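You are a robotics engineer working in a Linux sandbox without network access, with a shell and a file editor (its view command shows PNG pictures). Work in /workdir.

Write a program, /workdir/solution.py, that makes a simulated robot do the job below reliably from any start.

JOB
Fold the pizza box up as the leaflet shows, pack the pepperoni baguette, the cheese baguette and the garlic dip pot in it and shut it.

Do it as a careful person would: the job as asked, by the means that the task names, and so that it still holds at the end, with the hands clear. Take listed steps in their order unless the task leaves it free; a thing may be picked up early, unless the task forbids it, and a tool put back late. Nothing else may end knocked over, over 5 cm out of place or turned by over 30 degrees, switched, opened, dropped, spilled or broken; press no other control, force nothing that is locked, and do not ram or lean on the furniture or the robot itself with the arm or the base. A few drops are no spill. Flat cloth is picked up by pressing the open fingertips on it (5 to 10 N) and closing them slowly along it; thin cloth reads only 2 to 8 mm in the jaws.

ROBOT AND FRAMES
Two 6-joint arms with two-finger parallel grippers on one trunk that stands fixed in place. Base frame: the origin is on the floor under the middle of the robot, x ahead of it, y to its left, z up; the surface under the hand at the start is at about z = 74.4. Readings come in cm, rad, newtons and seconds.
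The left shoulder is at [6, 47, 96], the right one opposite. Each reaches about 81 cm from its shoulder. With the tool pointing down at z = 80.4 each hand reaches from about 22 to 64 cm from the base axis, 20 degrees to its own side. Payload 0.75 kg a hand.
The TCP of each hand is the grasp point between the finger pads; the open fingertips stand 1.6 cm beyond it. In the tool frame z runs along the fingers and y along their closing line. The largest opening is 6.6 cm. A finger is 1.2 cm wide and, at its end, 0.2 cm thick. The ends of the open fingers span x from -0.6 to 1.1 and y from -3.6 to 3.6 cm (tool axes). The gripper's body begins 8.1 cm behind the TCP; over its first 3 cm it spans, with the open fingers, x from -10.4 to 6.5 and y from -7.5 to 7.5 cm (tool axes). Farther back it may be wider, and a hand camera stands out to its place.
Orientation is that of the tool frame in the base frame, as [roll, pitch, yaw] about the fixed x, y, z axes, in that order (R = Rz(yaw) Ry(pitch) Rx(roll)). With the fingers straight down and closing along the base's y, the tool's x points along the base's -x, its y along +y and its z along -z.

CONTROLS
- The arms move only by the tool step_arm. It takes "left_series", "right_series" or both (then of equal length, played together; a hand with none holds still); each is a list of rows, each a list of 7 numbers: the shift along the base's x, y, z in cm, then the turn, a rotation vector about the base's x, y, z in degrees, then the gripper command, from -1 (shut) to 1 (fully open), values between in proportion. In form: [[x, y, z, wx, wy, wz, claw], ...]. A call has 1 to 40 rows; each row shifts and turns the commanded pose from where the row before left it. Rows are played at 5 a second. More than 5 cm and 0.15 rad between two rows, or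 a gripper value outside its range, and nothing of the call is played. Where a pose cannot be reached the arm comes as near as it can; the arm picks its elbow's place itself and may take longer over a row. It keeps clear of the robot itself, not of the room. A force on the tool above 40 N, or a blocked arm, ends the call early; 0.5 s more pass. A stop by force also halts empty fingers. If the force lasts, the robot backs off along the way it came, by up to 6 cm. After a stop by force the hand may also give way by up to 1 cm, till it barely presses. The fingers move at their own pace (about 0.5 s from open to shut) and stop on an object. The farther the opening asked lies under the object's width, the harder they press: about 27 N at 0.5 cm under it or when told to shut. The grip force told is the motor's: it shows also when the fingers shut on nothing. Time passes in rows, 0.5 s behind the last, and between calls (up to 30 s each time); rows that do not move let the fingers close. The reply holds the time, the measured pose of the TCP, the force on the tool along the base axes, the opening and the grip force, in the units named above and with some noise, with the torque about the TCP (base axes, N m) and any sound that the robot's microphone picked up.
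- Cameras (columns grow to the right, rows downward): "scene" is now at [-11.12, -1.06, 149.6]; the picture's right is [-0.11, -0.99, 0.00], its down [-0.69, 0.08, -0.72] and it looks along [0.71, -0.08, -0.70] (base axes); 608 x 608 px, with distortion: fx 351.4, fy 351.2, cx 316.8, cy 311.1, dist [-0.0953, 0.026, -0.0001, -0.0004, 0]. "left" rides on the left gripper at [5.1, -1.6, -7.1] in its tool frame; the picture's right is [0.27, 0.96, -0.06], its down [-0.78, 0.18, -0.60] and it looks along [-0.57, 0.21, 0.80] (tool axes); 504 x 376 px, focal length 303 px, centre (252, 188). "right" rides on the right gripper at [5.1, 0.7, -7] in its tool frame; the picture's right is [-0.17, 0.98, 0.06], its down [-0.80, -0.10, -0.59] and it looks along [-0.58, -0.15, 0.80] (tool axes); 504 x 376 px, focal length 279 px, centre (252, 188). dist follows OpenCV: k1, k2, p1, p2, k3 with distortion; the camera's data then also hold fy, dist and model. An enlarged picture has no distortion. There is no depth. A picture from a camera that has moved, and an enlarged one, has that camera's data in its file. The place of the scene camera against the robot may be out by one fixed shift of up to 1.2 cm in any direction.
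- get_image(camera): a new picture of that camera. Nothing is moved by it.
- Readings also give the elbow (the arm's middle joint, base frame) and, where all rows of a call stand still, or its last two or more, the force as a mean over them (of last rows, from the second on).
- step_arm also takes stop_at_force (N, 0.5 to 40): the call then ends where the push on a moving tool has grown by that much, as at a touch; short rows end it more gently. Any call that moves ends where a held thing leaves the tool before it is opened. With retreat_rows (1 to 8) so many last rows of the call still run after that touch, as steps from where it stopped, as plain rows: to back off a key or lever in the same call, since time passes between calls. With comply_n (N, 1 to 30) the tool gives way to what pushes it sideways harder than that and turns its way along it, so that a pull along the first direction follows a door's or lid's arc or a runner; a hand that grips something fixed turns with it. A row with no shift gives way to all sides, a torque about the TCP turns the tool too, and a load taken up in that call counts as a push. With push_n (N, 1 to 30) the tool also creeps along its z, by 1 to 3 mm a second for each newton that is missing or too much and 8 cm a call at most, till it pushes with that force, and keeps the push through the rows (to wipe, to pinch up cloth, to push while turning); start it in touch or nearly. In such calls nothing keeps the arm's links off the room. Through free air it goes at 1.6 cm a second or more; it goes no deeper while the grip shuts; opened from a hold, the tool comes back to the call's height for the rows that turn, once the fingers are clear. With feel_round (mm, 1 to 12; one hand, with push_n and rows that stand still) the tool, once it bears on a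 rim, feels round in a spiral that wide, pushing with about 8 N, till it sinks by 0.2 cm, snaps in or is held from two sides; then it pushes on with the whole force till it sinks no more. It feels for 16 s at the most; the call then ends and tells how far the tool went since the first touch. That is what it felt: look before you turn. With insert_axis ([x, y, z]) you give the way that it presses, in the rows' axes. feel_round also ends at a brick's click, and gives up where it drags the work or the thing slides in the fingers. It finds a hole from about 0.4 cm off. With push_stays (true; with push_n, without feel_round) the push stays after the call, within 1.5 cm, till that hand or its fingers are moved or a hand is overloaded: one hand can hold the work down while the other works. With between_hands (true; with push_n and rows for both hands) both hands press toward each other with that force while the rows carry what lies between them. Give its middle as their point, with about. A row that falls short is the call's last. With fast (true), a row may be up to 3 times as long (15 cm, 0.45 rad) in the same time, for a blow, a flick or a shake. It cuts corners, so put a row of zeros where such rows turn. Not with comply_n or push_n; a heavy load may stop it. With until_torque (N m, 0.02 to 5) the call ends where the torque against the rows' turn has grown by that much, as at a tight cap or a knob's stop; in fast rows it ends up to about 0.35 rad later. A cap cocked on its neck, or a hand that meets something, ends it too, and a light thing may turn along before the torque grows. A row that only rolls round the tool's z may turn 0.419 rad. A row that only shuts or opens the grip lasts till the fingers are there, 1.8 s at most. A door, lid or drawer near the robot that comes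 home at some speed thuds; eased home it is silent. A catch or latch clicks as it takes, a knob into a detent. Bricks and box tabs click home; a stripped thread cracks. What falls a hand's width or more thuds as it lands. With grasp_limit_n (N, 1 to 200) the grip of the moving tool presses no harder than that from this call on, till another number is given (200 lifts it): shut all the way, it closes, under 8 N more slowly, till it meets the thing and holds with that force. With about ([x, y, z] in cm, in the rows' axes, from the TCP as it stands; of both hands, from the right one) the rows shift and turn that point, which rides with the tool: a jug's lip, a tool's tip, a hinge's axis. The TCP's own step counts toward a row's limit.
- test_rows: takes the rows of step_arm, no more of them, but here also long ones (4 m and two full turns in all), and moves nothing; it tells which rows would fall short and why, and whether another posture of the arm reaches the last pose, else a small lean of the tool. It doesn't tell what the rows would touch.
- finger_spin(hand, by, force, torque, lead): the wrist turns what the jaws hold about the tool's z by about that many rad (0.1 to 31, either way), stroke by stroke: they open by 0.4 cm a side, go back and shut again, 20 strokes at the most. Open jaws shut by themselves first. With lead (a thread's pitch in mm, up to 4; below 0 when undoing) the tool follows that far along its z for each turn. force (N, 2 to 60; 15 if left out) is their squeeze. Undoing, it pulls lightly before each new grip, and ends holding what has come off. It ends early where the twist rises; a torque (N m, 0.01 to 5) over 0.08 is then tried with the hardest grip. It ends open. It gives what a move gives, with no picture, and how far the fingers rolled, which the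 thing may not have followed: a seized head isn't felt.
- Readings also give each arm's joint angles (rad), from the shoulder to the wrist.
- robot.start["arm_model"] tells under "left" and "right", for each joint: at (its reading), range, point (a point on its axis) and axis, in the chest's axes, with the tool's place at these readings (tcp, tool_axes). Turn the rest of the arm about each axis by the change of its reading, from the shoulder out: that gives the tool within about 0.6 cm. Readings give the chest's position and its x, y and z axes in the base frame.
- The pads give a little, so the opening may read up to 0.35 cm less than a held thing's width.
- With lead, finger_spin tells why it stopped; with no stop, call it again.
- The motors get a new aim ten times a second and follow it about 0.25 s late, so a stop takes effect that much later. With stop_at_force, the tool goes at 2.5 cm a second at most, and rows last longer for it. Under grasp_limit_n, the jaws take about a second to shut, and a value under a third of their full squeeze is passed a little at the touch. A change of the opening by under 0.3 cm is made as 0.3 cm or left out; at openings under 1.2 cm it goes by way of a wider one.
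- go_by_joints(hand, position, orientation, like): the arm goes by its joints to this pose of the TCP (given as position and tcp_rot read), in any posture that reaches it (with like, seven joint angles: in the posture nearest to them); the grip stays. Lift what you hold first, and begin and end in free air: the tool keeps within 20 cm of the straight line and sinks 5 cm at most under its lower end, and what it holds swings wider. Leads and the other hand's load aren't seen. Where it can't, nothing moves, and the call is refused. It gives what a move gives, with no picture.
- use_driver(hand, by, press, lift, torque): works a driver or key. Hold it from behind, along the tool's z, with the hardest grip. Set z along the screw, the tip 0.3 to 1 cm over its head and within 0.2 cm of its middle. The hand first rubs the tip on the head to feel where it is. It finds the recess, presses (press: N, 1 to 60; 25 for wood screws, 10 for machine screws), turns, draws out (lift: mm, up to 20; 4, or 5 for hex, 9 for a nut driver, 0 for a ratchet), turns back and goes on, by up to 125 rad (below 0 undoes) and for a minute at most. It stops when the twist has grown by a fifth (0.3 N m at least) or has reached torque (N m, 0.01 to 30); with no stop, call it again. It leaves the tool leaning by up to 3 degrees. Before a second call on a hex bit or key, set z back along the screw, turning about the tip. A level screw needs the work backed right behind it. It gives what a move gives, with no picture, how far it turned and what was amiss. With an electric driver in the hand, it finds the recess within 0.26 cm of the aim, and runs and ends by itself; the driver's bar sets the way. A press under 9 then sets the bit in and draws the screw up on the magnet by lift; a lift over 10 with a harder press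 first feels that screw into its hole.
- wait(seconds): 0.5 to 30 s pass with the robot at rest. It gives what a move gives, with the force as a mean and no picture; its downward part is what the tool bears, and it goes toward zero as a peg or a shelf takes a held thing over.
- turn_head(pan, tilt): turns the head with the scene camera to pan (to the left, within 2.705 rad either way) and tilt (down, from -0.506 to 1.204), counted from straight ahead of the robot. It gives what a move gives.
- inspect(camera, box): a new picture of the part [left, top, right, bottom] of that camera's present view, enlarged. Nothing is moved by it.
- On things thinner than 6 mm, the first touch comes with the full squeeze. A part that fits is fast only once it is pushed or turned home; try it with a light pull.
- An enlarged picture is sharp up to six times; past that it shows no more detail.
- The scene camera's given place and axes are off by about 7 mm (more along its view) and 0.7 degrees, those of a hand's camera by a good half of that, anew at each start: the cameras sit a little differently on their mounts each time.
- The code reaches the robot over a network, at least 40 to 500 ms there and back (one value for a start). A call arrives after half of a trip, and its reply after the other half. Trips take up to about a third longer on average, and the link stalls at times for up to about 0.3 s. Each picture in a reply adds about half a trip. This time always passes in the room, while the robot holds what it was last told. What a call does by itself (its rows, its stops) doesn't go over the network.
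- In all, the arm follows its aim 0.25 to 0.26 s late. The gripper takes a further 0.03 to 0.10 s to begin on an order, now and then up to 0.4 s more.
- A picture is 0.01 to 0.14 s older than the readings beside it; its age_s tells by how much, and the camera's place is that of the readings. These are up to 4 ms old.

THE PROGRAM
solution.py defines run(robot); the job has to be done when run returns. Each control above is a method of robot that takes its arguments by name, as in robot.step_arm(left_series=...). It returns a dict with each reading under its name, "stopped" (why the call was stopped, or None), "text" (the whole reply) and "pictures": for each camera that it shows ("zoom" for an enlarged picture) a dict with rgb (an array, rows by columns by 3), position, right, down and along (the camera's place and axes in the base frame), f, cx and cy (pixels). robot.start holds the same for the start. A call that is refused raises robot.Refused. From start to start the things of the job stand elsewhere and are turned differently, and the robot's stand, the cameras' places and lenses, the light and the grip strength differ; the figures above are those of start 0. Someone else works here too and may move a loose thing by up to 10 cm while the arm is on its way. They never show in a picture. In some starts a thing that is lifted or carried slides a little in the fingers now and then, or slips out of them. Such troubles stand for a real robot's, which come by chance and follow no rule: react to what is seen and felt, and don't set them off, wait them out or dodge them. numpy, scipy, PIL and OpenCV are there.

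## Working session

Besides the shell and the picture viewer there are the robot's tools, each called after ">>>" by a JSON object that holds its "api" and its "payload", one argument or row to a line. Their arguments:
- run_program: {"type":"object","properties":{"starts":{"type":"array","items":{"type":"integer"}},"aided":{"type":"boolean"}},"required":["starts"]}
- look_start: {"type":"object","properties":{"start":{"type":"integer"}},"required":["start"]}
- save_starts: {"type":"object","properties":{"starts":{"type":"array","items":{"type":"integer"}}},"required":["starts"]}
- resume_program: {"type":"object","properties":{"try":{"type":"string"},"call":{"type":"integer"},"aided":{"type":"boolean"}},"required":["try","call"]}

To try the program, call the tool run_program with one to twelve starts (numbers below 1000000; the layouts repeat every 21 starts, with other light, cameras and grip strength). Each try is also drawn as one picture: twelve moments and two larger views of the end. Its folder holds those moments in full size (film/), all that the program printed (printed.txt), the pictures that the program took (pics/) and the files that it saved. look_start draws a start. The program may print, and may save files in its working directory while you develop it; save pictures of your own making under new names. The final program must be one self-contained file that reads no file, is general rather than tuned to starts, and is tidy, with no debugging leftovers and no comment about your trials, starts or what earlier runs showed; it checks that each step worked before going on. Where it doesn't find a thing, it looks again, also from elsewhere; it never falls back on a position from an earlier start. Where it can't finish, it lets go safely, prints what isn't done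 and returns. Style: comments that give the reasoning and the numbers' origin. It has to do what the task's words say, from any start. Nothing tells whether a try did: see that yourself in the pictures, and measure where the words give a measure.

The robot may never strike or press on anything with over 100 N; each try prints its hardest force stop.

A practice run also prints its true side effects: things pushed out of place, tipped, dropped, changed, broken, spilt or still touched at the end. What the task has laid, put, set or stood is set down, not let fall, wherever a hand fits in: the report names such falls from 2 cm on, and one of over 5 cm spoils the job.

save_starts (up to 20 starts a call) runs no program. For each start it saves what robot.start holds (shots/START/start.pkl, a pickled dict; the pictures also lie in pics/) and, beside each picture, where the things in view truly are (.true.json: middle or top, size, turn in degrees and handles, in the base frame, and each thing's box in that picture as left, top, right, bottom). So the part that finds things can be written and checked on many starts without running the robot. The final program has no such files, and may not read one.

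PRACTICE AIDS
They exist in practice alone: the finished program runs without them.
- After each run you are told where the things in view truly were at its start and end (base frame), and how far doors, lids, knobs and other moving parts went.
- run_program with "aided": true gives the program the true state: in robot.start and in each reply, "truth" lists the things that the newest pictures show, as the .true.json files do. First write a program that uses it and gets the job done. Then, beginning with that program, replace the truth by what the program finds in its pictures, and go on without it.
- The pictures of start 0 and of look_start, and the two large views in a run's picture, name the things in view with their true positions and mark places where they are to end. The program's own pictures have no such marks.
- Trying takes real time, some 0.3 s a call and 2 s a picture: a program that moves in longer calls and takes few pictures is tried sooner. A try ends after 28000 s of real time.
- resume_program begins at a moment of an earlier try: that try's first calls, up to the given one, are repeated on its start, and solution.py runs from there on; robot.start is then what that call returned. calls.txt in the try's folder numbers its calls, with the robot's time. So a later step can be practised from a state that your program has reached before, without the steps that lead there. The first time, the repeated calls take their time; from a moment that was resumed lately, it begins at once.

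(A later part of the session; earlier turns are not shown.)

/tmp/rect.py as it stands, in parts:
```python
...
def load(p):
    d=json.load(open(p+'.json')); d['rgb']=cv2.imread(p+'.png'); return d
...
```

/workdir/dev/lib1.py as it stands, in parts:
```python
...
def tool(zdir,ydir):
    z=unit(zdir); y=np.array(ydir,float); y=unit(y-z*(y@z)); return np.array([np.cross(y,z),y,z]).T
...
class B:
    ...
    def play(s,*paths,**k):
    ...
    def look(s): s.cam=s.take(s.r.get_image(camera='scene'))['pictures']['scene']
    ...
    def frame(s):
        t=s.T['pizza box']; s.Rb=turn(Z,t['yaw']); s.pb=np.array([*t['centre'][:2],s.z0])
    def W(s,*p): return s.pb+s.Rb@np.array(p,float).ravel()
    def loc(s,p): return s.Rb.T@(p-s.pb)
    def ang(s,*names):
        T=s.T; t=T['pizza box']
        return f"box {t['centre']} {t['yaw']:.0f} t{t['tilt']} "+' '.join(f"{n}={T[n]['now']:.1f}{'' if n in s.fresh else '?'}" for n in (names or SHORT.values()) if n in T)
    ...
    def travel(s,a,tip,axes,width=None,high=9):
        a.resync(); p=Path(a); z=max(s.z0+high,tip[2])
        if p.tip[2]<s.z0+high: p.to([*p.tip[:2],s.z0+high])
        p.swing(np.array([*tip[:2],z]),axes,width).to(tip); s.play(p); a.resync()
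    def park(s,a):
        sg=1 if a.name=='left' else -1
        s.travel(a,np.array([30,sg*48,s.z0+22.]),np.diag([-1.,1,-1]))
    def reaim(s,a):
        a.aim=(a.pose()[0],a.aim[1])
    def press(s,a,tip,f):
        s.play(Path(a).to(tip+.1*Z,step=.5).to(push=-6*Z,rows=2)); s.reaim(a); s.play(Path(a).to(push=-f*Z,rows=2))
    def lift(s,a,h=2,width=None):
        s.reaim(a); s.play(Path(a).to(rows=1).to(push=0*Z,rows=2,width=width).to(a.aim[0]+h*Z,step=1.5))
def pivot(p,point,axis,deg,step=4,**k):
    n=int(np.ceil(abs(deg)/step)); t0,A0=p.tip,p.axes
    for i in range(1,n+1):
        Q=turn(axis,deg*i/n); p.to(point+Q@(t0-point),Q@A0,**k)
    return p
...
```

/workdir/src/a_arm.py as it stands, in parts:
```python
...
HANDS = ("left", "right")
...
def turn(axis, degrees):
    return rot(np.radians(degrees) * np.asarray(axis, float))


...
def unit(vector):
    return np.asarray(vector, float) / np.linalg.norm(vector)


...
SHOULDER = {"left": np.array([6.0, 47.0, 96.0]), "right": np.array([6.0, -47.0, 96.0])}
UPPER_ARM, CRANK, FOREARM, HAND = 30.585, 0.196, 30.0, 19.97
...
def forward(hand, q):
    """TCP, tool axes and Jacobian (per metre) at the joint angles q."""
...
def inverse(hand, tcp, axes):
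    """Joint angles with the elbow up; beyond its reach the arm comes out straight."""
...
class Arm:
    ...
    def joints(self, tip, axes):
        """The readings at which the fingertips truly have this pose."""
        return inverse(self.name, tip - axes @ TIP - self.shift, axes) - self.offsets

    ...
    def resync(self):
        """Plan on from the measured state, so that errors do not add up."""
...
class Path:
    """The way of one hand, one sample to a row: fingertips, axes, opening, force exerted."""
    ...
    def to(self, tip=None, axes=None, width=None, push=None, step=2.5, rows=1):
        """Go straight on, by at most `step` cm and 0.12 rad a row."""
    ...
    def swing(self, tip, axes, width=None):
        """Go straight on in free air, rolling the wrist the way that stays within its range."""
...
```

>>> {"api": "run_program", "payload": {
  "starts": [0],
  "aided": true
}}

```text
start 0: the program ran to its end; ended at 240 s after 113 calls; force stops 0; side effects: none; picture: runs/026_start0/film.png
truly, at the start (base frame, cm): pizza box middle [41.9, -10.1, 74.5], turned -8.0 degrees; pepperoni baguette middle [44.8, -55.5, 75.6], turned -104.0 degrees; pizza box inside top [41.9, -10.0, 74.7], turned -8.0 degrees; cheese baguette middle [33.3, -50.2, 75.6], turned -112.0 degrees; garlic dip pot middle [41.2, 39.2, 75.5], turned -126.0 degrees; pizza box left back ear middle [31.2, 4.5, 74.5], turned to 0.0 degrees (shut 90.0, open 0.0); pizza box left side middle [29.4, -8.4, 74.5], turned to 0.0 degrees (shut 90.0, open 0.0); pizza box back wall middle [43.6, 2.8, 74.5], turned to -0.0 degrees (shut 90.0, open 0.0); pizza box left lid wing middle [33.9, 17.1, 74.5], turned to 0.0 degrees (shut 90.0, open 0.0); pizza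 box inner wall middle [39.3, -28.5, 74.5], turned to 0.0 degrees (shut 90.0, open 0.0); pizza box wall top middle [39.7, -25.8, 74.5], turned to 0.0 degrees (shut 90.0, open 0.0); baking tray middle [40.0, -52.2, 74.9], turned 73.0 degrees; pizza box front wall middle [40.1, -23.1, 74.5], turned to -0.0 degrees (shut 90.0, open 0.0); pizza box lid middle [45.3, 15.2, 74.5], turned to 0.0 degrees (shut 90.0, open 0.0); pizza box left front ear middle [27.6, -21.6, 74.5], turned to -0.0 degrees (shut 90.0, open 0.0); pizza box right back ear middle [56.0, 1.1, 74.5], turned to 0.0 degrees (shut 90.0, open 0.0)
truly, at the end (base frame, cm): pizza box middle [43.3, -11.2, 74.5], turned -8.0 degrees; pepperoni baguette middle [44.8, -55.5, 75.6], turned -104.0 degrees; pizza box inside top [43.4, -11.0, 74.7], turned -8.0 degrees; cheese baguette middle [33.3, -50.2, 75.6], turned -112.0 degrees; garlic dip pot middle [41.2, 39.2, 75.5], turned -126.0 degrees; baking tray middle [40.0, -52.2, 74.9], turned 73.0 degrees; pizza box inner wall middle [40.7, -29.5, 74.5], turned to 0.0 degrees (shut 90.0, open 0.0); pizza box wall top middle [41.1, -26.8, 74.5], turned to 0.0 degrees (shut 90.0, open 0.0); pizza box left front ear middle [29.0, -22.5, 74.5], turned to 0.0 degrees (shut 90.0, open 0.0); pizza box front wall middle [41.5, -24.1, 74.5], turned to -0.0 degrees (shut 90.0, open 0.0); pizza box lid flap middle [48.7, 26.2, 74.5], turned to 0.1 degrees (shut 90.0, open 0.0); pizza box left lid wing middle [35.5, 16.2, 74.5], turned to 0.1 degrees (shut 90.0, open 0.0); pizza box right front ear middle [53.9, -26.0, 74.5], turned to 0.0 degrees (shut 90.0, open 0.0); pizza box lid middle [47.0, 14.2, 74.5], turned to 0.0 degrees (shut 90.0, open 0.0)
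truly, parts that move: pizza box left back ear turns from 90 (shut) to 0 (open) degrees: 0 at the start, 0 to 0.1 on the way, 0.1 at the end; pizza box left side turns from 90 (shut) to 0 (open) degrees: 0 at the start, 0 to 0.1 on the way, 0.1 at the end; pizza box back wall turns from 90 (shut) to 0 (open) degrees: -0 at the start, -0 to -0 on the way, -0 at the end; pizza box left lid wing turns from 90 (shut) to 0 (open) degrees: 0 at the start, 0 to 0.3 on the way, 0.1 at the end; pizza box inner wall turns from 90 (shut) to 0 (open) degrees: 0 at the start, 0 to 0 on the way, 0 at the end; pizza box wall top turns from 90 (shut) to 0 (open) degrees: 0 at the start, 0 to 0 on the way, 0 at the end; pizza box front wall turns from 90 (shut) to 0 (open) degrees: -0 at the start, -0 to -0 on the way, -0 at the end; pizza box lid turns from 90 (shut) to 0 (open) degrees: 0 at the start, 0 to 0 on the way, 0 at the end
-- 12 5
sL grip in -1.43 0.09 out 4.62 -0.19 F 4 -8 23 -0.7 6.06 10.3 0.1
sL up 2.8s in -0.96 0.28 out 0.62 1.23 F -1 1 8 0.2 1.84 0.1 0.1
sL rest 0.0
-- 12 2
sL grip in -1.22 0.08 out 4.59 -0.18 F 2 -7 22 -0.7 5.82 9.9 0.1
sL up 1.8s in -1.07 0.25 out 1.69 1.88 F 3 -5 15 -0.4 3.2 0.0 0.1
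sL rest 0.1
-- 12 5
sR grip in -1.34 0.22 out 4.79 -0.06 F 6 -4 16 -0.6 6.14 10.1 0.0
sR up 2.8s in -0.97 0.31 out 0.63 1.24 F -1 1 7 0.1 1.86 0.0 0.0
sR rest 0.0
-- 12 2
sR grip in -1.23 0.23 out 4.82 -0.06 F 7 -5 18 -0.9 6.06 10.0 0.5
sR up 2.1s in -1.09 0.27 out 1.61 1.88 F 0 -2 14 -0.2 3.15 0.0 0.0
sR rest 0.0
-- 12 5
wL grip in -2.07 0.20 out 4.11 -0.07 F 7 7 22 -1.0 6.19 10.2 0.3
wL up 2.0s in -1.99 0.28 out 1.33 2.24 F 5 3 11 -0.5 3.86 0.1 0.0
wL rest 0.1
-- 12 2
wL grip in -1.85 0.19 out 4.08 -0.11 F 7 5 19 -0.8 5.94 10.1 0.3
wL up 1.9s in -1.67 0.29 out 1.36 2.08 F 0 0 10 -0.4 3.52 0.1 0.0
wL rest 0.1
-- 12 5
flap grip in -2.32 0.19 out 3.86 -0.04 F 3 -9 21 -0.8 6.18 10.4 0.2
flap up 2.0s in -2.25 0.34 out 0.95 2.25 F 2 -4 14 -0.4 3.73 0.0 0.0
flap rest 0.1
-- 12 2
flap grip in -2.04 0.20 out 3.86 -0.03 F 2 -9 18 -0.8 5.9 10.1 0.2
flap up 2.0s in -1.96 0.35 out 0.49 1.83 F 0 -1 11 -0.2 2.86 0.1 0.0
flap rest 0.1
```

```bash
cd /workdir
cat > dev/lib2.py <<'EOF'
def ear_trick(b,R,s,g=8,top=36):
    n='R' if s>0 else 'L'; b.frame(); ex,ey=b.Rb[:,0],b.Rb[:,1]
    def tq(): return b.last['right_ft_torque']@ex
    def rep(t):
        p,A=R.pose(); T=b.T['fe'+n]; q=turn(X,T['now'])@b.Rb.T@(p-A[:,1]*R.opening/2-T['pivot'])
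        print(t,'in',b.loc(p+A[:,1]*R.opening/2)[1:],'out',q[1:],'F',(b.Rb.T@R.force).round(0),'%.2f'%tq(),R.opening,b.last['right_gripper_force'],b.T['fe'+n]['now'])
    A=b.Rb@turn(X,6)@tool(-Z,Y); at=lambda y,z:b.W(s*12.1,y,z)+A[:,1]*3.3
    b.travel(R,at(-16.75,2),A,high=7,width=6.6)
    b.play(Path(R).to(at(-16.75,.1),step=.5).to(push=-4*Z,rows=2)); b.reaim(R)
    b.play(Path(R).to(push=-14*Z,rows=2)); t0=None
    for i in range(12):
        b.play(pivot(Path(R),R.aim[0]-R.aim[1][:,1]*3.3,ex,-.7))
        if t0 is None: t0=tq()
        if abs(tq()-t0)>.6: break
    b.play(Path(R).to(width=0).to(rows=3),grasp_limit_n=g); rep('grip%d'%i)
    P=R.aim[0]+R.aim[1][:,1]*R.opening/2
    b.play(pivot(Path(R),P,ex,-top,step=3)); rep('up'); ok=R.opening>4.5
    b.play(pivot(Path(R),P,ex,15,step=5))
    b.play(Path(R).to(width=6.6,rows=1),grasp_limit_n=200); b.reaim(R)
    b.play(Path(R).to(push=0*Z,rows=2).to(R.aim[0]-R.aim[1][:,2]*3,step=1)); print('rest',b.T['fe'+n]['now'])
    return ok
def break_side(b,R,s,e=55,top=45):
    n='R' if s>0 else 'L'; b.frame(); ex,ey=b.Rb.T[:2]
    def pose(a,d):
        A=b.Rb@turn(X,90-a)@tool(-Z,Y); return b.W(s*12.4,-10.33,.15)-A[:,2]*d,A
    def rep(t): print(t,(b.Rb.T@R.force).round(0),R.opening,b.ang('fe'+n,'s'+n))
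    A=pose(45,0)[1]; at=lambda y,z:b.W(s*12.4,y,z)+A[:,1]*2.5
    b.travel(R,at(-17.5,2),A,width=5)
    b.play(Path(R).to(at(-17.5,.2),step=.5).to(at(-15.2,.2),step=.5).to(at(-14.3,1.2),step=.5)); rep('under')
    b.play(Path(R).to(*pose(50,3),width=1.5,rows=5).to(*pose(e,1.2),rows=4).to(width=0,rows=3)); rep('pinch')
    b.play(pivot(Path(R),b.W(s*10.17,0,.15),ey,-s*top)); rep('up')
    b.play(pivot(Path(R),b.W(s*10.17,0,.15),ey,s*20).to(width=4,rows=2).to(R.aim[0]-R.aim[1][:,2]*6+2*Z)); rep('free')
def push_side(b,R,s,y=-4,lean=30,hold=0):
    n='R' if s>0 else 'L'; b.frame()
    def rep(t): print(t,(b.Rb.T@R.force).round(0),b.Rb.T@(R.pose()[0]-R.aim[0]),b.ang('fe'+n,'s'+n,'be'+n))
    def at(x,z,tilt=0):
        A=b.Rb@turn(Y,s*tilt)@turn(X,lean)@tool(-Z,-X)
        return b.W(s*(10.17+x),y,z)+s*A[:,1]*3.3,A
    p,A=at(6,.3,8); b.travel(R,p+3*Z,A,width=6.6)
    b.play(Path(R).to(p,step=.6).to(*at(4.2,.3,8),step=.5)); rep('touch')
    for x,z in ((3.2,1.5),(1.8,3.0),(0,3.7),(-1.7,3.3),(-3,2.1),(-3.6,1.0)):
        b.play(Path(R).to(*at(x,z,8*(x>2)),step=.6)); rep((x,z))
    b.play(Path(R).to(*at(-3.6,.5),push=-3*Z,rows=2).to(rows=1+hold*5)); rep('flat')
    b.play(Path(R).to(*at(-3,2.3),push=0*Z,step=1).to(*at(-1.5,3.5),step=1).to(*at(1,3.7),step=1).to(*at(1,8))); rep('off')
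EOF
cat > dev/e20.py <<'EOF'
def run(robot):
    b=B(robot,0,74.38); b.frame(); L,R=b.L,b.R
    b.park(L); b.park(R); b.look()
    for s in (-1,1):
        for k in range(2):
            if ear_trick(b,R,s): break
    b.park(R); b.look(); b.frame()
    b.travel(L,b.W(0,3,2),b.Rb@turn(X,-40)@tool(-Z,X),width=4); b.press(L,b.W(0,3,.5),16); b.rep(L,'hold','sL')
    for s in (-1,1):
        break_side(b,R,s); push_side(b,R,s)
    b.park(R); b.lift(L); b.park(L); b.look(); print(b.ang())
EOF
cat src/a_arm.py dev/lib1.py dev/lib2.py dev/e20.py > solution.py
```

```text
(no output)
```

>>> {"api": "run_program", "payload": {
  "starts": [0],
  "aided": true
}}

```text
start 0: the program ran to its end; ended at 177 s after 70 calls; force stops 1, the hardest at 40 N; side effects: none; picture: runs/027_start0/film.png
truly, at the start (base frame, cm): pizza box middle [41.9, -10.1, 74.5], turned -8.0 degrees; pepperoni baguette middle [44.8, -55.5, 75.6], turned -104.0 degrees; pizza box inside top [41.9, -10.0, 74.7], turned -8.0 degrees; cheese baguette middle [33.3, -50.2, 75.6], turned -112.0 degrees; garlic dip pot middle [41.2, 39.2, 75.5], turned -126.0 degrees; pizza box left back ear middle [31.2, 4.5, 74.5], turned to 0.0 degrees (shut 90.0, open 0.0); pizza box left side middle [29.4, -8.4, 74.5], turned to 0.0 degrees (shut 90.0, open 0.0); pizza box back wall middle [43.6, 2.8, 74.5], turned to -0.0 degrees (shut 90.0, open 0.0); pizza box left lid wing middle [33.9, 17.1, 74.5], turned to 0.0 degrees (shut 90.0, open 0.0); pizza box inner wall middle [39.3, -28.5, 74.5], turned to 0.0 degrees (shut 90.0, open 0.0); pizza box wall top middle [39.7, -25.8, 74.5], turned to 0.0 degrees (shut 90.0, open 0.0); baking tray middle [40.0, -52.2, 74.9], turned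 73.0 degrees; pizza box front wall middle [40.1, -23.1, 74.5], turned to -0.0 degrees (shut 90.0, open 0.0); pizza box lid middle [45.3, 15.2, 74.5], turned to 0.0 degrees (shut 90.0, open 0.0); pizza box left front ear middle [27.6, -21.6, 74.5], turned to -0.0 degrees (shut 90.0, open 0.0); pizza box right back ear middle [56.0, 1.1, 74.5], turned to 0.0 degrees (shut 90.0, open 0.0)
truly, at the end (base frame, cm): pizza box middle [42.8, -6.3, 74.5], turned -10.0 degrees; pepperoni baguette middle [44.8, -55.5, 75.6], turned -104.0 degrees; pizza box inside top [42.8, -6.1, 74.7], turned -10.0 degrees; cheese baguette middle [33.3, -50.2, 75.6], turned -112.0 degrees; garlic dip pot middle [41.2, 39.2, 75.5], turned -126.0 degrees; baking tray middle [40.0, -52.2, 74.9], turned 73.0 degrees; pizza box inner wall middle [39.5, -24.5, 74.5], turned to 0.0 degrees (shut 90.0, open 0.0); pizza box lid flap middle [49.5, 30.8, 74.5], turned to 0.0 degrees (shut 90.0, open 0.0); pizza box left lid wing middle [36.0, 21.3, 74.5], turned to 0.0 degrees (shut 90.0, open 0.0); pizza box wall top middle [40.0, -21.9, 74.5], turned to 0.0 degrees (shut 90.0, open 0.0); pizza box left front ear middle [28.6, -16.8, 76.6], turned to 28.5 degrees (shut 90.0, open 0.0); pizza box front wall middle [40.4, -19.2, 74.5], turned to 0.0 degrees (shut 90.0, open 0.0); pizza box lid middle [47.3, 18.9, 74.5], turned to 0.0 degrees (shut 90.0, open 0.0); pizza box right front ear middle [52.8, -21.4, 75.7], turned to 21.7 degrees (shut 90.0, open 0.0)
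truly, parts that move: pizza box left back ear turns from 90 (shut) to 0 (open) degrees: 0 at the start, 0 to 0 on the way, 0 at the end; pizza box left side turns from 90 (shut) to 0 (open) degrees: 0 at the start, -0.1 to 39.5 on the way, 16.8 at the end; pizza box back wall turns from 90 (shut) to 0 (open) degrees: -0 at the start, -0.1 to -0 on the way, -0 at the end; pizza box left lid wing turns from 90 (shut) to 0 (open) degrees: 0 at the start, 0 to 0 on the way, 0 at the end; pizza box inner wall turns from 90 (shut) to 0 (open) degrees: 0 at the start, 0 to 0 on the way, 0 at the end; pizza box wall top turns from 90 (shut) to 0 (open) degrees: 0 at the start, 0 to 0 on the way, 0 at the end; pizza box front wall turns from 90 (shut) to 0 (open) degrees: -0 at the start, -0 to -0 on the way, 0 at the end; pizza box lid turns from 90 (shut) to 0 (open) degrees: 0 at the start, 0 to 0 on the way, 0 at the end
 after the stop); the commanded pose is now the me
under [-0.  2.  2.] 4.98 box [41.9, -10.0, 74.5] -8 t0 feL=15.1 sL=0.0
pinch [-1. -3.  7.] 0.19 box [41.9, -10.0, 74.5] -8 t0 feL=54.3 sL=-0.0
up [-8. -3.  5.] 0.19 box [42.0, -10.0, 74.5] -8 t0 feL=55.3 sL=39.5
free [-1.  1. -6.] 4.02 box [42.0, -10.0, 74.5] -8 t0 feL=28.8 sL=16.9
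touch [-14. -16.  20.] [-1.52  0.26  0.05] box [42.0, -10.0, 74.5] -8 t0 feL=28.7 sL=16.9 beL=0.0
(3.2, 1.5) [ 1.  2. -6.] [-0.36 -0.34 -0.53] box [42.9, -10.1, 74.5] -6 t0 feL=28.7 sL=17.6 beL=0.0
(1.8, 3.0) [-6. -6.  4.] [-0.16 -0.19 -0.29] box [43.6, -10.0, 74.5] -5 t0 feL=28.7 sL=17.0 beL=0.0
(0, 3.7) [-6. -6.  4.] [-0.17 -0.2  -0.27] box [43.6, -10.0, 74.5] -5 t0 feL=28.7 sL=17.0 beL=0.0
(-1.7, 3.3) [-7. -6.  4.] [-0.19 -0.2  -0.28] box [43.6, -10.0, 74.5] -5 t0 feL=28.7 sL=17.0 beL=0.0
(-3, 2.1) [-6. -6.  4.] [-0.19 -0.23 -0.27] box [43.6, -10.0, 74.5] -5 t0 feL=28.7 sL=17.0 beL=0.0
(-3.6, 1.0) [-5. -5.  5.] [-0.27 -0.2  -0.23] box [43.6, -10.0, 74.5] -5 t0 feL=28.7 sL=17.0 beL=0.0
flat [-6. -7. 15.] [-0.1  -0.09  0.14] box [43.7, -9.9, 74.5] -5 t0 feL=28.7 sL=17.0 beL=0.0
off [ 0.  1. -8.] [-0.4  -0.11 -0.53] box [43.7, -9.9, 74.5] -5 t0 feL=28.7 sL=17.0 beL=0.0
under [ 3.  0. -8.] 4.99 box [43.6, -9.7, 74.5] -5 t0 feR=18.6 sR=0.0
pinch [-7. -3.  9.] 0.98 box [43.7, -7.5, 74.5] -1 t0 feR=27.8 sR=-0.1
up [ 5.  3. 11.] 0.74 box [44.7, -6.9, 74.5] -8 t0 feR=45.7 sR=15.6
free [10.  4. -8.] 3.95 box [44.5, -7.0, 74.5] -8 t0 feR=21.9 sR=0.9
touch [19. 11. -3.] [ 0.52 -0.13  0.07] box [44.4, -7.0, 74.5] -8 t0 feR=21.9 sR=0.9 beR=0.0
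(3.2, 1.5) [20. 12. -9.] [-0.37  0.08 -0.84] box [42.8, -6.4, 74.5] -10 t0 feR=21.7 sR=0.9 beR=0.0
(1.8, 3.0) [15. 11. -8.] [-0.44  0.22 -0.83] box [42.7, -6.4, 74.5] -10 t0 feR=21.7 sR=0.9 beR=0.0
(0, 3.7) [14. 10. -8.] [-0.38  0.17 -0.8 ] box [42.7, -6.4, 74.5] -10 t0 feR=21.7 sR=0.9 beR=0.0
(-1.7, 3.3) [13. 11. -8.] [-0.36  0.2  -0.76] box [42.7, -6.4, 74.5] -10 t0 feR=21.7 sR=0.9 beR=0.0
(-3, 2.1) [13.  9. -7.] [-0.41  0.17 -0.68] box [42.7, -6.4, 74.5] -10 t0 feR=21.7 sR=0.9 beR=0.0
(-3.6, 1.0) [1. 1. 4.] [-0.22  0.29 -0.09] box [42.7, -6.4, 74.5] -10 t0 feR=21.7 sR=0.9 beR=0.0
flat [-1. -3. 12.] [-0.17  0.39  0.17] box [42.8, -6.3, 74.5] -10 t0 feR=21.7 sR=0.9 beR=0.0
off [ 4.  4. -8.] [-0.27  0.14 -0.79] box [42.8, -6.3, 74.5] -10 t0 feR=21.7 sR=0.9 beR=0.0
box [42.8, -6.3, 74.5] -10 t0 sL=16.8? sR=0.9? feL=28.5 feR=21.7 beL=0.0? beR=0.0? fw=0.0 top=0.0 in=0.0 bw=-0.0? lid=0.0 wL=0.0 flap=0.0
```

```bash
cd /workdir && head -12 runs/027_start0/printed.txt; cat runs/027_start0/calls.txt | cut -c1-100 | sed -n 30,50p
```

```text
grip5 in [-10.2    0.21] out [-5.91 -0.12] F [ -5. -11.  25.] 0.90 6.18 5.9 0.0
up in [-10.16   0.35] out [-5.9  -0.01] F [-2. -9. 23.] 0.77 6.02 4.9 37.0
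rest 15.1
grip5 in [-10.06   0.31] out [-6.1  -0.05] F [-10.  -8.  19.] 0.79 6.29 7.8 0.2
up in [-10.48   0.45] out [-6.11 -0.07] F [ 3. -0. 17.] 0.42 5.73 7.1 34.4
rest 13.5
hold [0.25 2.94 0.64] e [ 0.04  0.01 -0.04] F [-13.  11.  20.] w 4.03 box [41.9, -10.0, 74.5] -8 t0 sL=0.0
STOP stopped in row 9 (right hand): the force on the tool passed its limit at 40 N (the readings are from after the stop); the commanded pose is now the me
under [-0.  2.  2.] 4.98 box [41.9, -10.0, 74.5] -8 t0 feL=15.1 sL=0.0
pinch [-1. -3.  7.] 0.19 box [41.9, -10.0, 74.5] -8 t0 feL=54.3 sL=-0.0
up [-8. -3.  5.] 0.19 box [42.0, -10.0, 74.5] -8 t0 feL=55.3 sL=39.5
free [-1.  1. -6.] 4.02 box [42.0, -10.0, 74.5] -8 t0 feL=28.8 sL=16.9
30 67.1 s step_arm
31 69.3 s step_arm
32 73.6 s step_arm
33 74.1 s get_image
34 79.9 s step_arm
35 82.0 s step_arm
36 83.4 s step_arm
37 88.6 s step_arm
38 91.3 s step_arm
39 94.9 s step_arm
40 98.2 s step_arm
41 101.6 s step_arm
42 107.0 s step_arm
43 109.9 s step_arm
44 111.5 s step_arm
45 113.2 s step_arm
46 115.0 s step_arm
47 116.6 s step_arm
48 118.2 s step_arm
49 119.8 s step_arm
50 121.3 s step_arm
```

View /workdir/runs/027_start0/film.png

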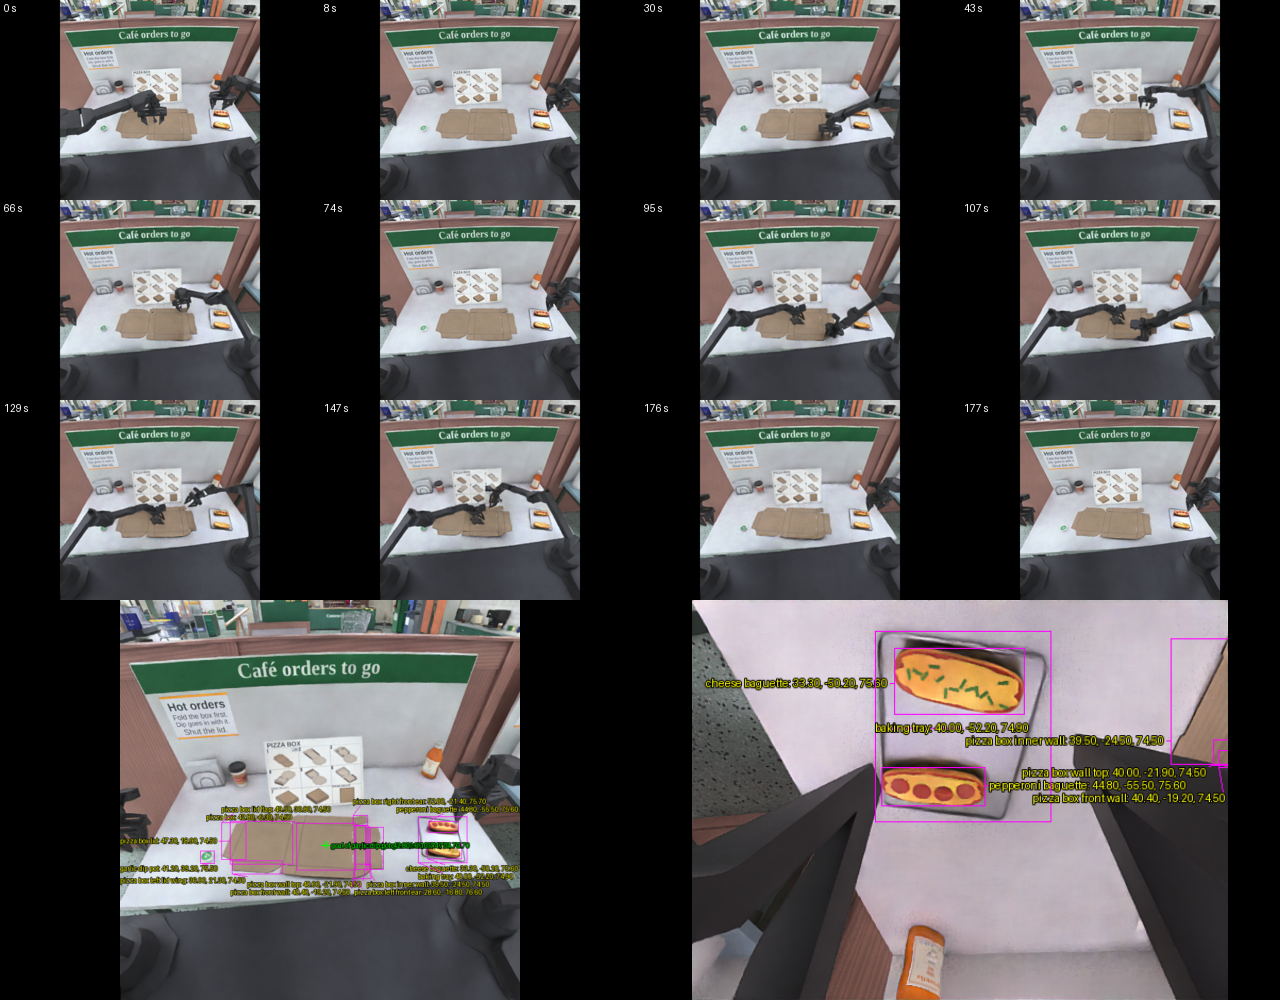

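```bash
cd /workdir && cat > dev/e21.py <<'EOF'
def run(robot):
    b=B(robot,0,74.38); L,R=b.L,b.R; rng=np.random.default_rng(1); D=[]
    for k in range(16):
        ps=[]
        for a,sg in ((L,1),(R,-1)):
            rad=rng.uniform(25,58); az=-sg*rng.uniform(0,.6); lean=rng.uniform(-10,45); d=np.array([np.cos(az),np.sin(az),0])
            A=turn(Z,np.degrees(az)+rng.uniform(-40,40))@turn(Y,-lean)@np.diag([-1.,1,-1])@turn(Z,rng.uniform(-100,100))
            w=SHOULDER[a.name]+rad*d; tip=w+A[:,2]*21.5; tip[2]=86
            if tip[0]>56: tip-=d*(tip[0]-56)/d[0]
            a.resync(); ps.append(Path(a).swing(tip,A))
        b.play(*ps)
        for j in range(9):
            ps=[];q0=[a.q.copy() for a in (L,R)]
            for a in (L,R):
                v=unit(rng.normal(size=3))*1.5; v[2]=abs(v[2])*(1 if a.aim[0][2]<86 else -1)
                ps.append(Path(a).to(a.aim[0]+v,turn(unit(rng.normal(size=3)),3)@a.aim[1],step=.6))
            b.play(*ps)
            for a,q in zip((L,R),q0): D.append((a.name,q,a.q.copy(),inverse(a.name,*a.command),a.joints(*a.aim),a.torque.copy(),a.friction.copy(),a.pose()[0]-a.aim[0],k))
    pickle.dump(D,open('fr.pkl','wb'))
EOF
cat src/a_arm.py dev/lib1.py dev/e21.py > solution.py
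```

```text
(no output)
```

>>> {"api": "run_program", "payload": {
  "starts": [0,21,42],
  "aided": true
}}

```text
start 0: the program ran to its end; ended at 323 s after 160 calls; force stops 0; side effects: none; picture: runs/028_start0/film.png
truly, at the start (base frame, cm): pizza box middle [41.9, -10.1, 74.5], turned -8.0 degrees; pepperoni baguette middle [44.8, -55.5, 75.6], turned -104.0 degrees; pizza box inside top [41.9, -10.0, 74.7], turned -8.0 degrees; cheese baguette middle [33.3, -50.2, 75.6], turned -112.0 degrees; garlic dip pot middle [41.2, 39.2, 75.5], turned -126.0 degrees; pizza box left back ear middle [31.2, 4.5, 74.5], turned to 0.0 degrees (shut 90.0, open 0.0); pizza box left side middle [29.4, -8.4, 74.5], turned to 0.0 degrees (shut 90.0, open 0.0); pizza box back wall middle [43.6, 2.8, 74.5], turned to -0.0 degrees (shut 90.0, open 0.0); pizza box left lid wing middle [33.9, 17.1, 74.5], turned to 0.0 degrees (shut 90.0, open 0.0); pizza box inner wall middle [39.3, -28.5, 74.5], turned to 0.0 degrees (shut 90.0, open 0.0); pizza box wall top middle [39.7, -25.8, 74.5], turned to 0.0 degrees (shut 90.0, open 0.0); baking tray middle [40.0, -52.2, 74.9], turned 73.0 degrees; pizza box front wall middle [40.1, -23.1, 74.5], turned to -0.0 degrees (shut 90.0, open 0.0); pizza box lid middle [45.3, 15.2, 74.5], turned to 0.0 degrees (shut 90.0, open 0.0); pizza box left front ear middle [27.6, -21.6, 74.5], turned to -0.0 degrees (shut 90.0, open 0.0); pizza box right back ear middle [56.0, 1.1, 74.5], turned to 0.0 degrees (shut 90.0, open 0.0)
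truly, at the end (base frame, cm): pizza box middle [41.9, -10.1, 74.5], turned -8.0 degrees; pepperoni baguette middle [44.8, -55.5, 75.6], turned -104.0 degrees; pizza box inside top [41.9, -10.0, 74.7], turned -8.0 degrees; cheese baguette middle [33.3, -50.2, 75.6], turned -112.0 degrees; garlic dip pot middle [41.2, 39.2, 75.5], turned -126.0 degrees; pizza box right front ear middle [52.5, -25.0, 74.5], turned to -0.0 degrees (shut 90.0, open 0.0); pizza box right lid wing middle [56.9, 14.0, 74.5], turned to 0.0 degrees (shut 90.0, open 0.0); pizza box lid flap middle [47.0, 27.2, 74.5], turned to 0.0 degrees (shut 90.0, open 0.0); pizza box lid middle [45.3, 15.2, 74.5], turned to 0.0 degrees (shut 90.0, open 0.0); pizza box front wall middle [40.1, -23.1, 74.5], turned to -0.0 degrees (shut 90.0, open 0.0); pizza box wall top middle [39.7, -25.8, 74.5], turned to 0.0 degrees (shut 90.0, open 0.0); pizza box right side middle [54.3, -11.8, 74.5], turned to 0.0 degrees (shut 90.0, open 0.0); pizza box inner wall middle [39.3, -28.5, 74.5], turned to 0.0 degrees (shut 90.0, open 0.0); pizza box right back ear middle [56.0, 1.1, 74.5], turned to 0.0 degrees (shut 90.0, open 0.0); pizza box left lid wing middle [33.9, 17.1, 74.5], turned to 0.0 degrees (shut 90.0, open 0.0); pizza box back wall middle [43.6, 2.8, 74.5], turned to -0.0 degrees (shut 90.0, open 0.0)
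truly, parts that move: pizza box left back ear turns from 90 (shut) to 0 (open) degrees: 0 at the start, 0 to 0 on the way, 0 at the end; pizza box left side turns from 90 (shut) to 0 (open) degrees: 0 at the start, 0 to 0 on the way, 0 at the end; pizza box back wall turns from 90 (shut) to 0 (open) degrees: -0 at the start, -0 to -0 on the way, -0 at the end; pizza box left lid wing turns from 90 (shut) to 0 (open) degrees: 0 at the start, 0 to 0 on the way, 0 at the end; pizza box inner wall turns from 90 (shut) to 0 (open) degrees: 0 at the start, 0 to 0 on the way, 0 at the end; pizza box wall top turns from 90 (shut) to 0 (open) degrees: 0 at the start, 0 to 0 on the way, 0 at the end; pizza box front wall turns from 90 (shut) to 0 (open) degrees: -0 at the start, -0 to -0 on the way, -0 at the end; pizza box lid turns from 90 (shut) to 0 (open) degrees: 0 at the start, 0 to 0 on the way, 0 at the end
  ! left hand out of reach, approached as far as the arm can row 1 (row 1: the arm can't take that pose from this posture; short by 0.6 cm and 0.0 rad)
STOP left hand out of reach, approached as far as the arm can

start 21: the program ran to its end; ended at 259 s after 160 calls; force stops 0; side effects: none; picture: runs/028_start21/film.png
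truly, at the start (base frame, cm): pizza box middle [41.9, -10.1, 74.5], turned -8.0 degrees; pepperoni baguette middle [44.8, -55.5, 75.6], turned -104.0 degrees; pizza box inside top [41.9, -10.0, 74.7], turned -8.0 degrees; cheese baguette middle [33.3, -50.2, 75.6], turned -112.0 degrees; garlic dip pot middle [41.2, 39.2, 75.5], turned -126.0 degrees; baking tray middle [40.0, -52.2, 74.9], turned 73.0 degrees; pizza box left back ear middle [31.2, 4.5, 74.5], turned to 0.0 degrees (shut 90.0, open 0.0); pizza box back wall middle [43.6, 2.8, 74.5], turned to -0.0 degrees (shut 90.0, open 0.0); pizza box inner wall middle [39.3, -28.5, 74.5], turned to 0.0 degrees (shut 90.0, open 0.0); pizza box left side middle [29.4, -8.4, 74.5], turned to 0.0 degrees (shut 90.0, open 0.0); pizza box left lid wing middle [33.9, 17.1, 74.5], turned to 0.0 degrees (shut 90.0, open 0.0); pizza box wall top middle [39.7, -25.8, 74.5], turned to 0.0 degrees (shut 90.0, open 0.0); pizza box lid middle [45.3, 15.2, 74.5], turned to 0.0 degrees (shut 90.0, open 0.0); pizza box front wall middle [40.1, -23.1, 74.5], turned to -0.0 degrees (shut 90.0, open 0.0); pizza box right front ear middle [52.5, -25.0, 74.5], turned to -0.0 degrees (shut 90.0, open 0.0); pizza box right back ear middle [56.0, 1.1, 74.5], turned to 0.0 degrees (shut 90.0, open 0.0)
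truly, at the end (base frame, cm): pizza box middle [41.9, -10.1, 74.5], turned -8.0 degrees; pepperoni baguette middle [44.8, -55.5, 75.6], turned -104.0 degrees; pizza box inside top [41.9, -10.0, 74.7], turned -8.0 degrees; cheese baguette middle [33.3, -50.2, 75.6], turned -112.0 degrees; garlic dip pot middle [41.2, 39.2, 75.5], turned -126.0 degrees; pizza box right front ear middle [52.5, -25.0, 74.5], turned to -0.0 degrees (shut 90.0, open 0.0); pizza box right lid wing middle [56.9, 14.0, 74.5], turned to 0.0 degrees (shut 90.0, open 0.0); pizza box lid flap middle [47.0, 27.2, 74.5], turned to 0.0 degrees (shut 90.0, open 0.0); pizza box lid middle [45.3, 15.2, 74.5], turned to 0.0 degrees (shut 90.0, open 0.0); pizza box front wall middle [40.1, -23.1, 74.5], turned to -0.0 degrees (shut 90.0, open 0.0); pizza box right side middle [54.3, -11.8, 74.5], turned to 0.0 degrees (shut 90.0, open 0.0); pizza box wall top middle [39.7, -25.8, 74.5], turned to 0.0 degrees (shut 90.0, open 0.0); pizza box inner wall middle [39.3, -28.5, 74.5], turned to 0.0 degrees (shut 90.0, open 0.0); pizza box right back ear middle [56.0, 1.1, 74.5], turned to 0.0 degrees (shut 90.0, open 0.0); pizza box left lid wing middle [33.9, 17.1, 74.5], turned to 0.0 degrees (shut 90.0, open 0.0); pizza box back wall middle [43.6, 2.8, 74.5], turned to -0.0 degrees (shut 90.0, open 0.0)
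truly, parts that move: pizza box left back ear turns from 90 (shut) to 0 (open) degrees: 0 at the start, 0 to 0 on the way, 0 at the end; pizza box back wall turns from 90 (shut) to 0 (open) degrees: -0 at the start, -0 to -0 on the way, -0 at the end; pizza box inner wall turns from 90 (shut) to 0 (open) degrees: 0 at the start, 0 to 0 on the way, 0 at the end; pizza box left side turns from 90 (shut) to 0 (open) degrees: 0 at the start, 0 to 0 on the way, 0 at the end; pizza box left lid wing turns from 90 (shut) to 0 (open) degrees: 0 at the start, 0 to 0 on the way, 0 at the end; pizza box wall top turns from 90 (shut) to 0 (open) degrees: 0 at the start, 0 to 0 on the way, 0 at the end; pizza box lid turns from 90 (shut) to 0 (open) degrees: 0 at the start, 0 to 0 on the way, 0 at the end; pizza box front wall turns from 90 (shut) to 0 (open) degrees: -0 at the start, -0 to -0 on the way, -0 at the end
  ! left hand out of reach, approached as far as the arm can row 3 (row 3: the arm can't take that pose from this posture; short by 0.5 cm and 0.017 rad)
STOP left hand out of reach, approached as far as the arm can
  ! left hand out of reach, approached as far as the arm can row 2 (row 2: the arm can't take that pose from this posture; short by 0.4 cm and 0.0 rad)
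STOP left hand out of reach, approached as far as the arm can

start 42: the program ran to its end; ended at 267 s after 160 calls; force stops 0; side effects: none; picture: runs/028_start42/film.png
truly, at the start (base frame, cm): pizza box middle [41.9, -10.1, 74.5], turned -8.0 degrees; pepperoni baguette middle [44.8, -55.5, 75.6], turned -104.0 degrees; pizza box inside top [41.9, -10.0, 74.7], turned -8.0 degrees; cheese baguette middle [33.3, -50.2, 75.6], turned -112.0 degrees; garlic dip pot middle [41.2, 39.2, 75.5], turned -126.0 degrees; pizza box inner wall middle [39.3, -28.5, 74.5], turned to 0.0 degrees (shut 90.0, open 0.0); pizza box left front ear middle [27.6, -21.6, 74.5], turned to -0.0 degrees (shut 90.0, open 0.0); pizza box wall top middle [39.7, -25.8, 74.5], turned to 0.0 degrees (shut 90.0, open 0.0); pizza box front wall middle [40.1, -23.1, 74.5], turned to -0.0 degrees (shut 90.0, open 0.0); pizza box left back ear middle [31.2, 4.5, 74.5], turned to 0.0 degrees (shut 90.0, open 0.0); pizza box left side middle [29.4, -8.4, 74.5], turned to 0.0 degrees (shut 90.0, open 0.0); pizza box back wall middle [43.6, 2.8, 74.5], turned to -0.0 degrees (shut 90.0, open 0.0); pizza box right front ear middle [52.5, -25.0, 74.5], turned to -0.0 degrees (shut 90.0, open 0.0); baking tray middle [40.0, -52.2, 74.9], turned 73.0 degrees; pizza box left lid wing middle [33.9, 17.1, 74.5], turned to 0.0 degrees (shut 90.0, open 0.0); pizza box lid middle [45.3, 15.2, 74.5], turned to 0.0 degrees (shut 90.0, open 0.0)
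truly, at the end (base frame, cm): pizza box middle [41.9, -10.1, 74.5], turned -8.0 degrees; pepperoni baguette middle [44.8, -55.5, 75.6], turned -104.0 degrees; pizza box inside top [41.9, -10.0, 74.7], turned -8.0 degrees; cheese baguette middle [33.3, -50.2, 75.6], turned -112.0 degrees; garlic dip pot middle [41.2, 39.2, 75.5], turned -126.0 degrees; pizza box right front ear middle [52.5, -25.0, 74.5], turned to -0.0 degrees (shut 90.0, open 0.0); pizza box right lid wing middle [56.9, 14.0, 74.5], turned to 0.0 degrees (shut 90.0, open 0.0); pizza box lid middle [45.3, 15.2, 74.5], turned to 0.0 degrees (shut 90.0, open 0.0); pizza box lid flap middle [47.0, 27.2, 74.5], turned to 0.0 degrees (shut 90.0, open 0.0); pizza box front wall middle [40.1, -23.1, 74.5], turned to -0.0 degrees (shut 90.0, open 0.0); pizza box wall top middle [39.7, -25.8, 74.5], turned to 0.0 degrees (shut 90.0, open 0.0); pizza box right side middle [54.3, -11.8, 74.5], turned to 0.0 degrees (shut 90.0, open 0.0); pizza box inner wall middle [39.3, -28.5, 74.5], turned to 0.0 degrees (shut 90.0, open 0.0); pizza box right back ear middle [56.0, 1.1, 74.5], turned to 0.0 degrees (shut 90.0, open 0.0); pizza box left lid wing middle [33.9, 17.1, 74.5], turned to 0.0 degrees (shut 90.0, open 0.0); pizza box back wall middle [43.6, 2.8, 74.5], turned to -0.0 degrees (shut 90.0, open 0.0)
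truly, parts that move: pizza box inner wall turns from 90 (shut) to 0 (open) degrees: 0 at the start, 0 to 0 on the way, 0 at the end; pizza box left front ear turns from 90 (shut) to 0 (open) degrees: -0 at the start, -0 to -0 on the way, -0 at the end; pizza box wall top turns from 90 (shut) to 0 (open) degrees: 0 at the start, 0 to 0 on the way, 0 at the end; pizza box front wall turns from 90 (shut) to 0 (open) degrees: -0 at the start, -0 to -0 on the way, -0 at the end; pizza box left back ear turns from 90 (shut) to 0 (open) degrees: 0 at the start, 0 to 0 on the way, 0 at the end; pizza box left side turns from 90 (shut) to 0 (open) degrees: 0 at the start, 0 to 0 on the way, 0 at the end; pizza box back wall turns from 90 (shut) to 0 (open) degrees: -0 at the start, -0 to -0 on the way, -0 at the end; pizza box right front ear turns from 90 (shut) to 0 (open) degrees: -0 at the start, -0 to -0 on the way, -0 at the end
  ! left hand out of reach, approached as far as the arm can row 1 (row 1: the arm can't take that pose from this posture; short by 0.6 cm and 0.0 rad)
STOP left hand out of reach, approached as far as the arm can
```

```bash
cd /workdir && cat > /tmp/fr.py <<'EOF'
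import pickle,sys
sys.path.insert(0,'src')
from a_arm import *
np.set_printoptions(precision=3,suppress=True,linewidth=200)
for st in (0,21,42):
  D=pickle.load(open(f'runs/028_start{st}/fr.pkl','rb'))
  for h in HANDS:
    d=[x for x in D if x[0]==h]
    q0,q,c,aim,tau,fr,e,k=[np.array([x[i] for x in d]) for i in range(1,9)]
    print(st,h,'err mean',e.mean(0),'std',e.std(0),'max',abs(e).max(0))
    up=np.sin(q[:,1]+CRANK); fo=np.sin(q[:,1]+q[:,2])
    hz=np.array([forward(h,x)[1][:,2]@[np.cos(x[0]),np.sin(x[0]),0] for x in q])
    for j in (1,2):
        o=[]
        for sg in (1,-1):
            m=sg*(q-q0)[:,j]>0.006
            A=np.c_[np.ones(m.sum()),up[m]] if j==1 else np.c_[np.ones(m.sum()),fo[m]]
            w=np.linalg.lstsq(A,tau[m,j],rcond=None)[0]; o.append((w,(A@w-tau[m,j]).std().round(2)))
        # stiffness, with per-batch offsets
        A=np.c_[tau[:,j],np.eye(16)[k]]; w=np.linalg.lstsq(A,(c-q)[:,j],rcond=None)[0]
        print('  j',j,o,'K',(1/w[0]).round(),'res',(1000*(A@w-(c-q)[:,j]).std()).round(1))
EOF
python3 /tmp/fr.py
```

```text
0 left err mean [-0.037 -0.075  0.015] std [0.096 0.122 0.273] max [0.259 0.311 0.732]
  j 1 [(array([0.897, 1.224]), np.float64(0.38)), (array([-1.699, -2.65 ]), np.float64(0.37))] K 176.0 res 2.8
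  j 2 [(array([ 1.405, -0.244]), np.float64(0.38)), (array([-0.255, -1.666]), np.float64(0.32))] K 189.0 res 2.9
0 right err mean [-0.042  0.015  0.047] std [0.103 0.136 0.252] max [0.314 0.342 0.773]
  j 1 [(array([0.826, 1.234]), np.float64(0.32)), (array([-1.492, -2.763]), np.float64(0.32))] K 175.0 res 2.4
  j 2 [(array([ 1.8  , -0.822]), np.float64(0.33)), (array([-1.947,  0.659]), np.float64(0.33))] K 188.0 res 2.9
21 left err mean [-0.028 -0.065  0.006] std [0.12  0.168 0.255] max [0.346 0.766 0.861]
  j 1 [(array([0.894, 1.144]), np.float64(0.35)), (array([-1.781, -2.482]), np.float64(0.37))] K 179.0 res 3.0
  j 2 [(array([ 1.762, -0.703]), np.float64(0.37)), (array([-1.109, -0.448]), np.float64(0.53))] K 190.0 res 4.1
21 right err mean [-0.026  0.031  0.051] std [0.112 0.146 0.283] max [0.27  0.384 0.586]
  j 1 [(array([0.753, 1.252]), np.float64(0.29)), (array([-1.59 , -2.593]), np.float64(0.31))] K 180.0 res 3.2
  j 2 [(array([ 1.739, -0.74 ]), np.float64(0.28)), (array([-1.338, -0.023]), np.float64(0.35))] K 189.0 res 3.2
42 left err mean [-0.044 -0.12   0.06 ] std [0.165 0.195 0.291] max [0.536 0.901 0.785]
  j 1 [(array([0.798, 1.559]), np.float64(0.37)), (array([-1.716, -2.583]), np.float64(0.36))] K 180.0 res 2.9
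  j 2 [(array([1.222, 0.05 ]), np.float64(0.35)), (array([ 0.019, -1.959]), np.float64(0.36))] K 193.0 res 3.5
42 right err mean [-0.046  0.032  0.079] std [0.161 0.166 0.277] max [0.367 0.429 0.829]
  j 1 [(array([0.734, 1.531]), np.float64(0.34)), (array([-1.523, -2.797]), np.float64(0.28))] K 182.0 res 2.9
  j 2 [(array([ 1.382, -0.372]), np.float64(0.27)), (array([-1.891,  0.66 ]), np.float64(0.38))] K 190.0 res 4.1
```

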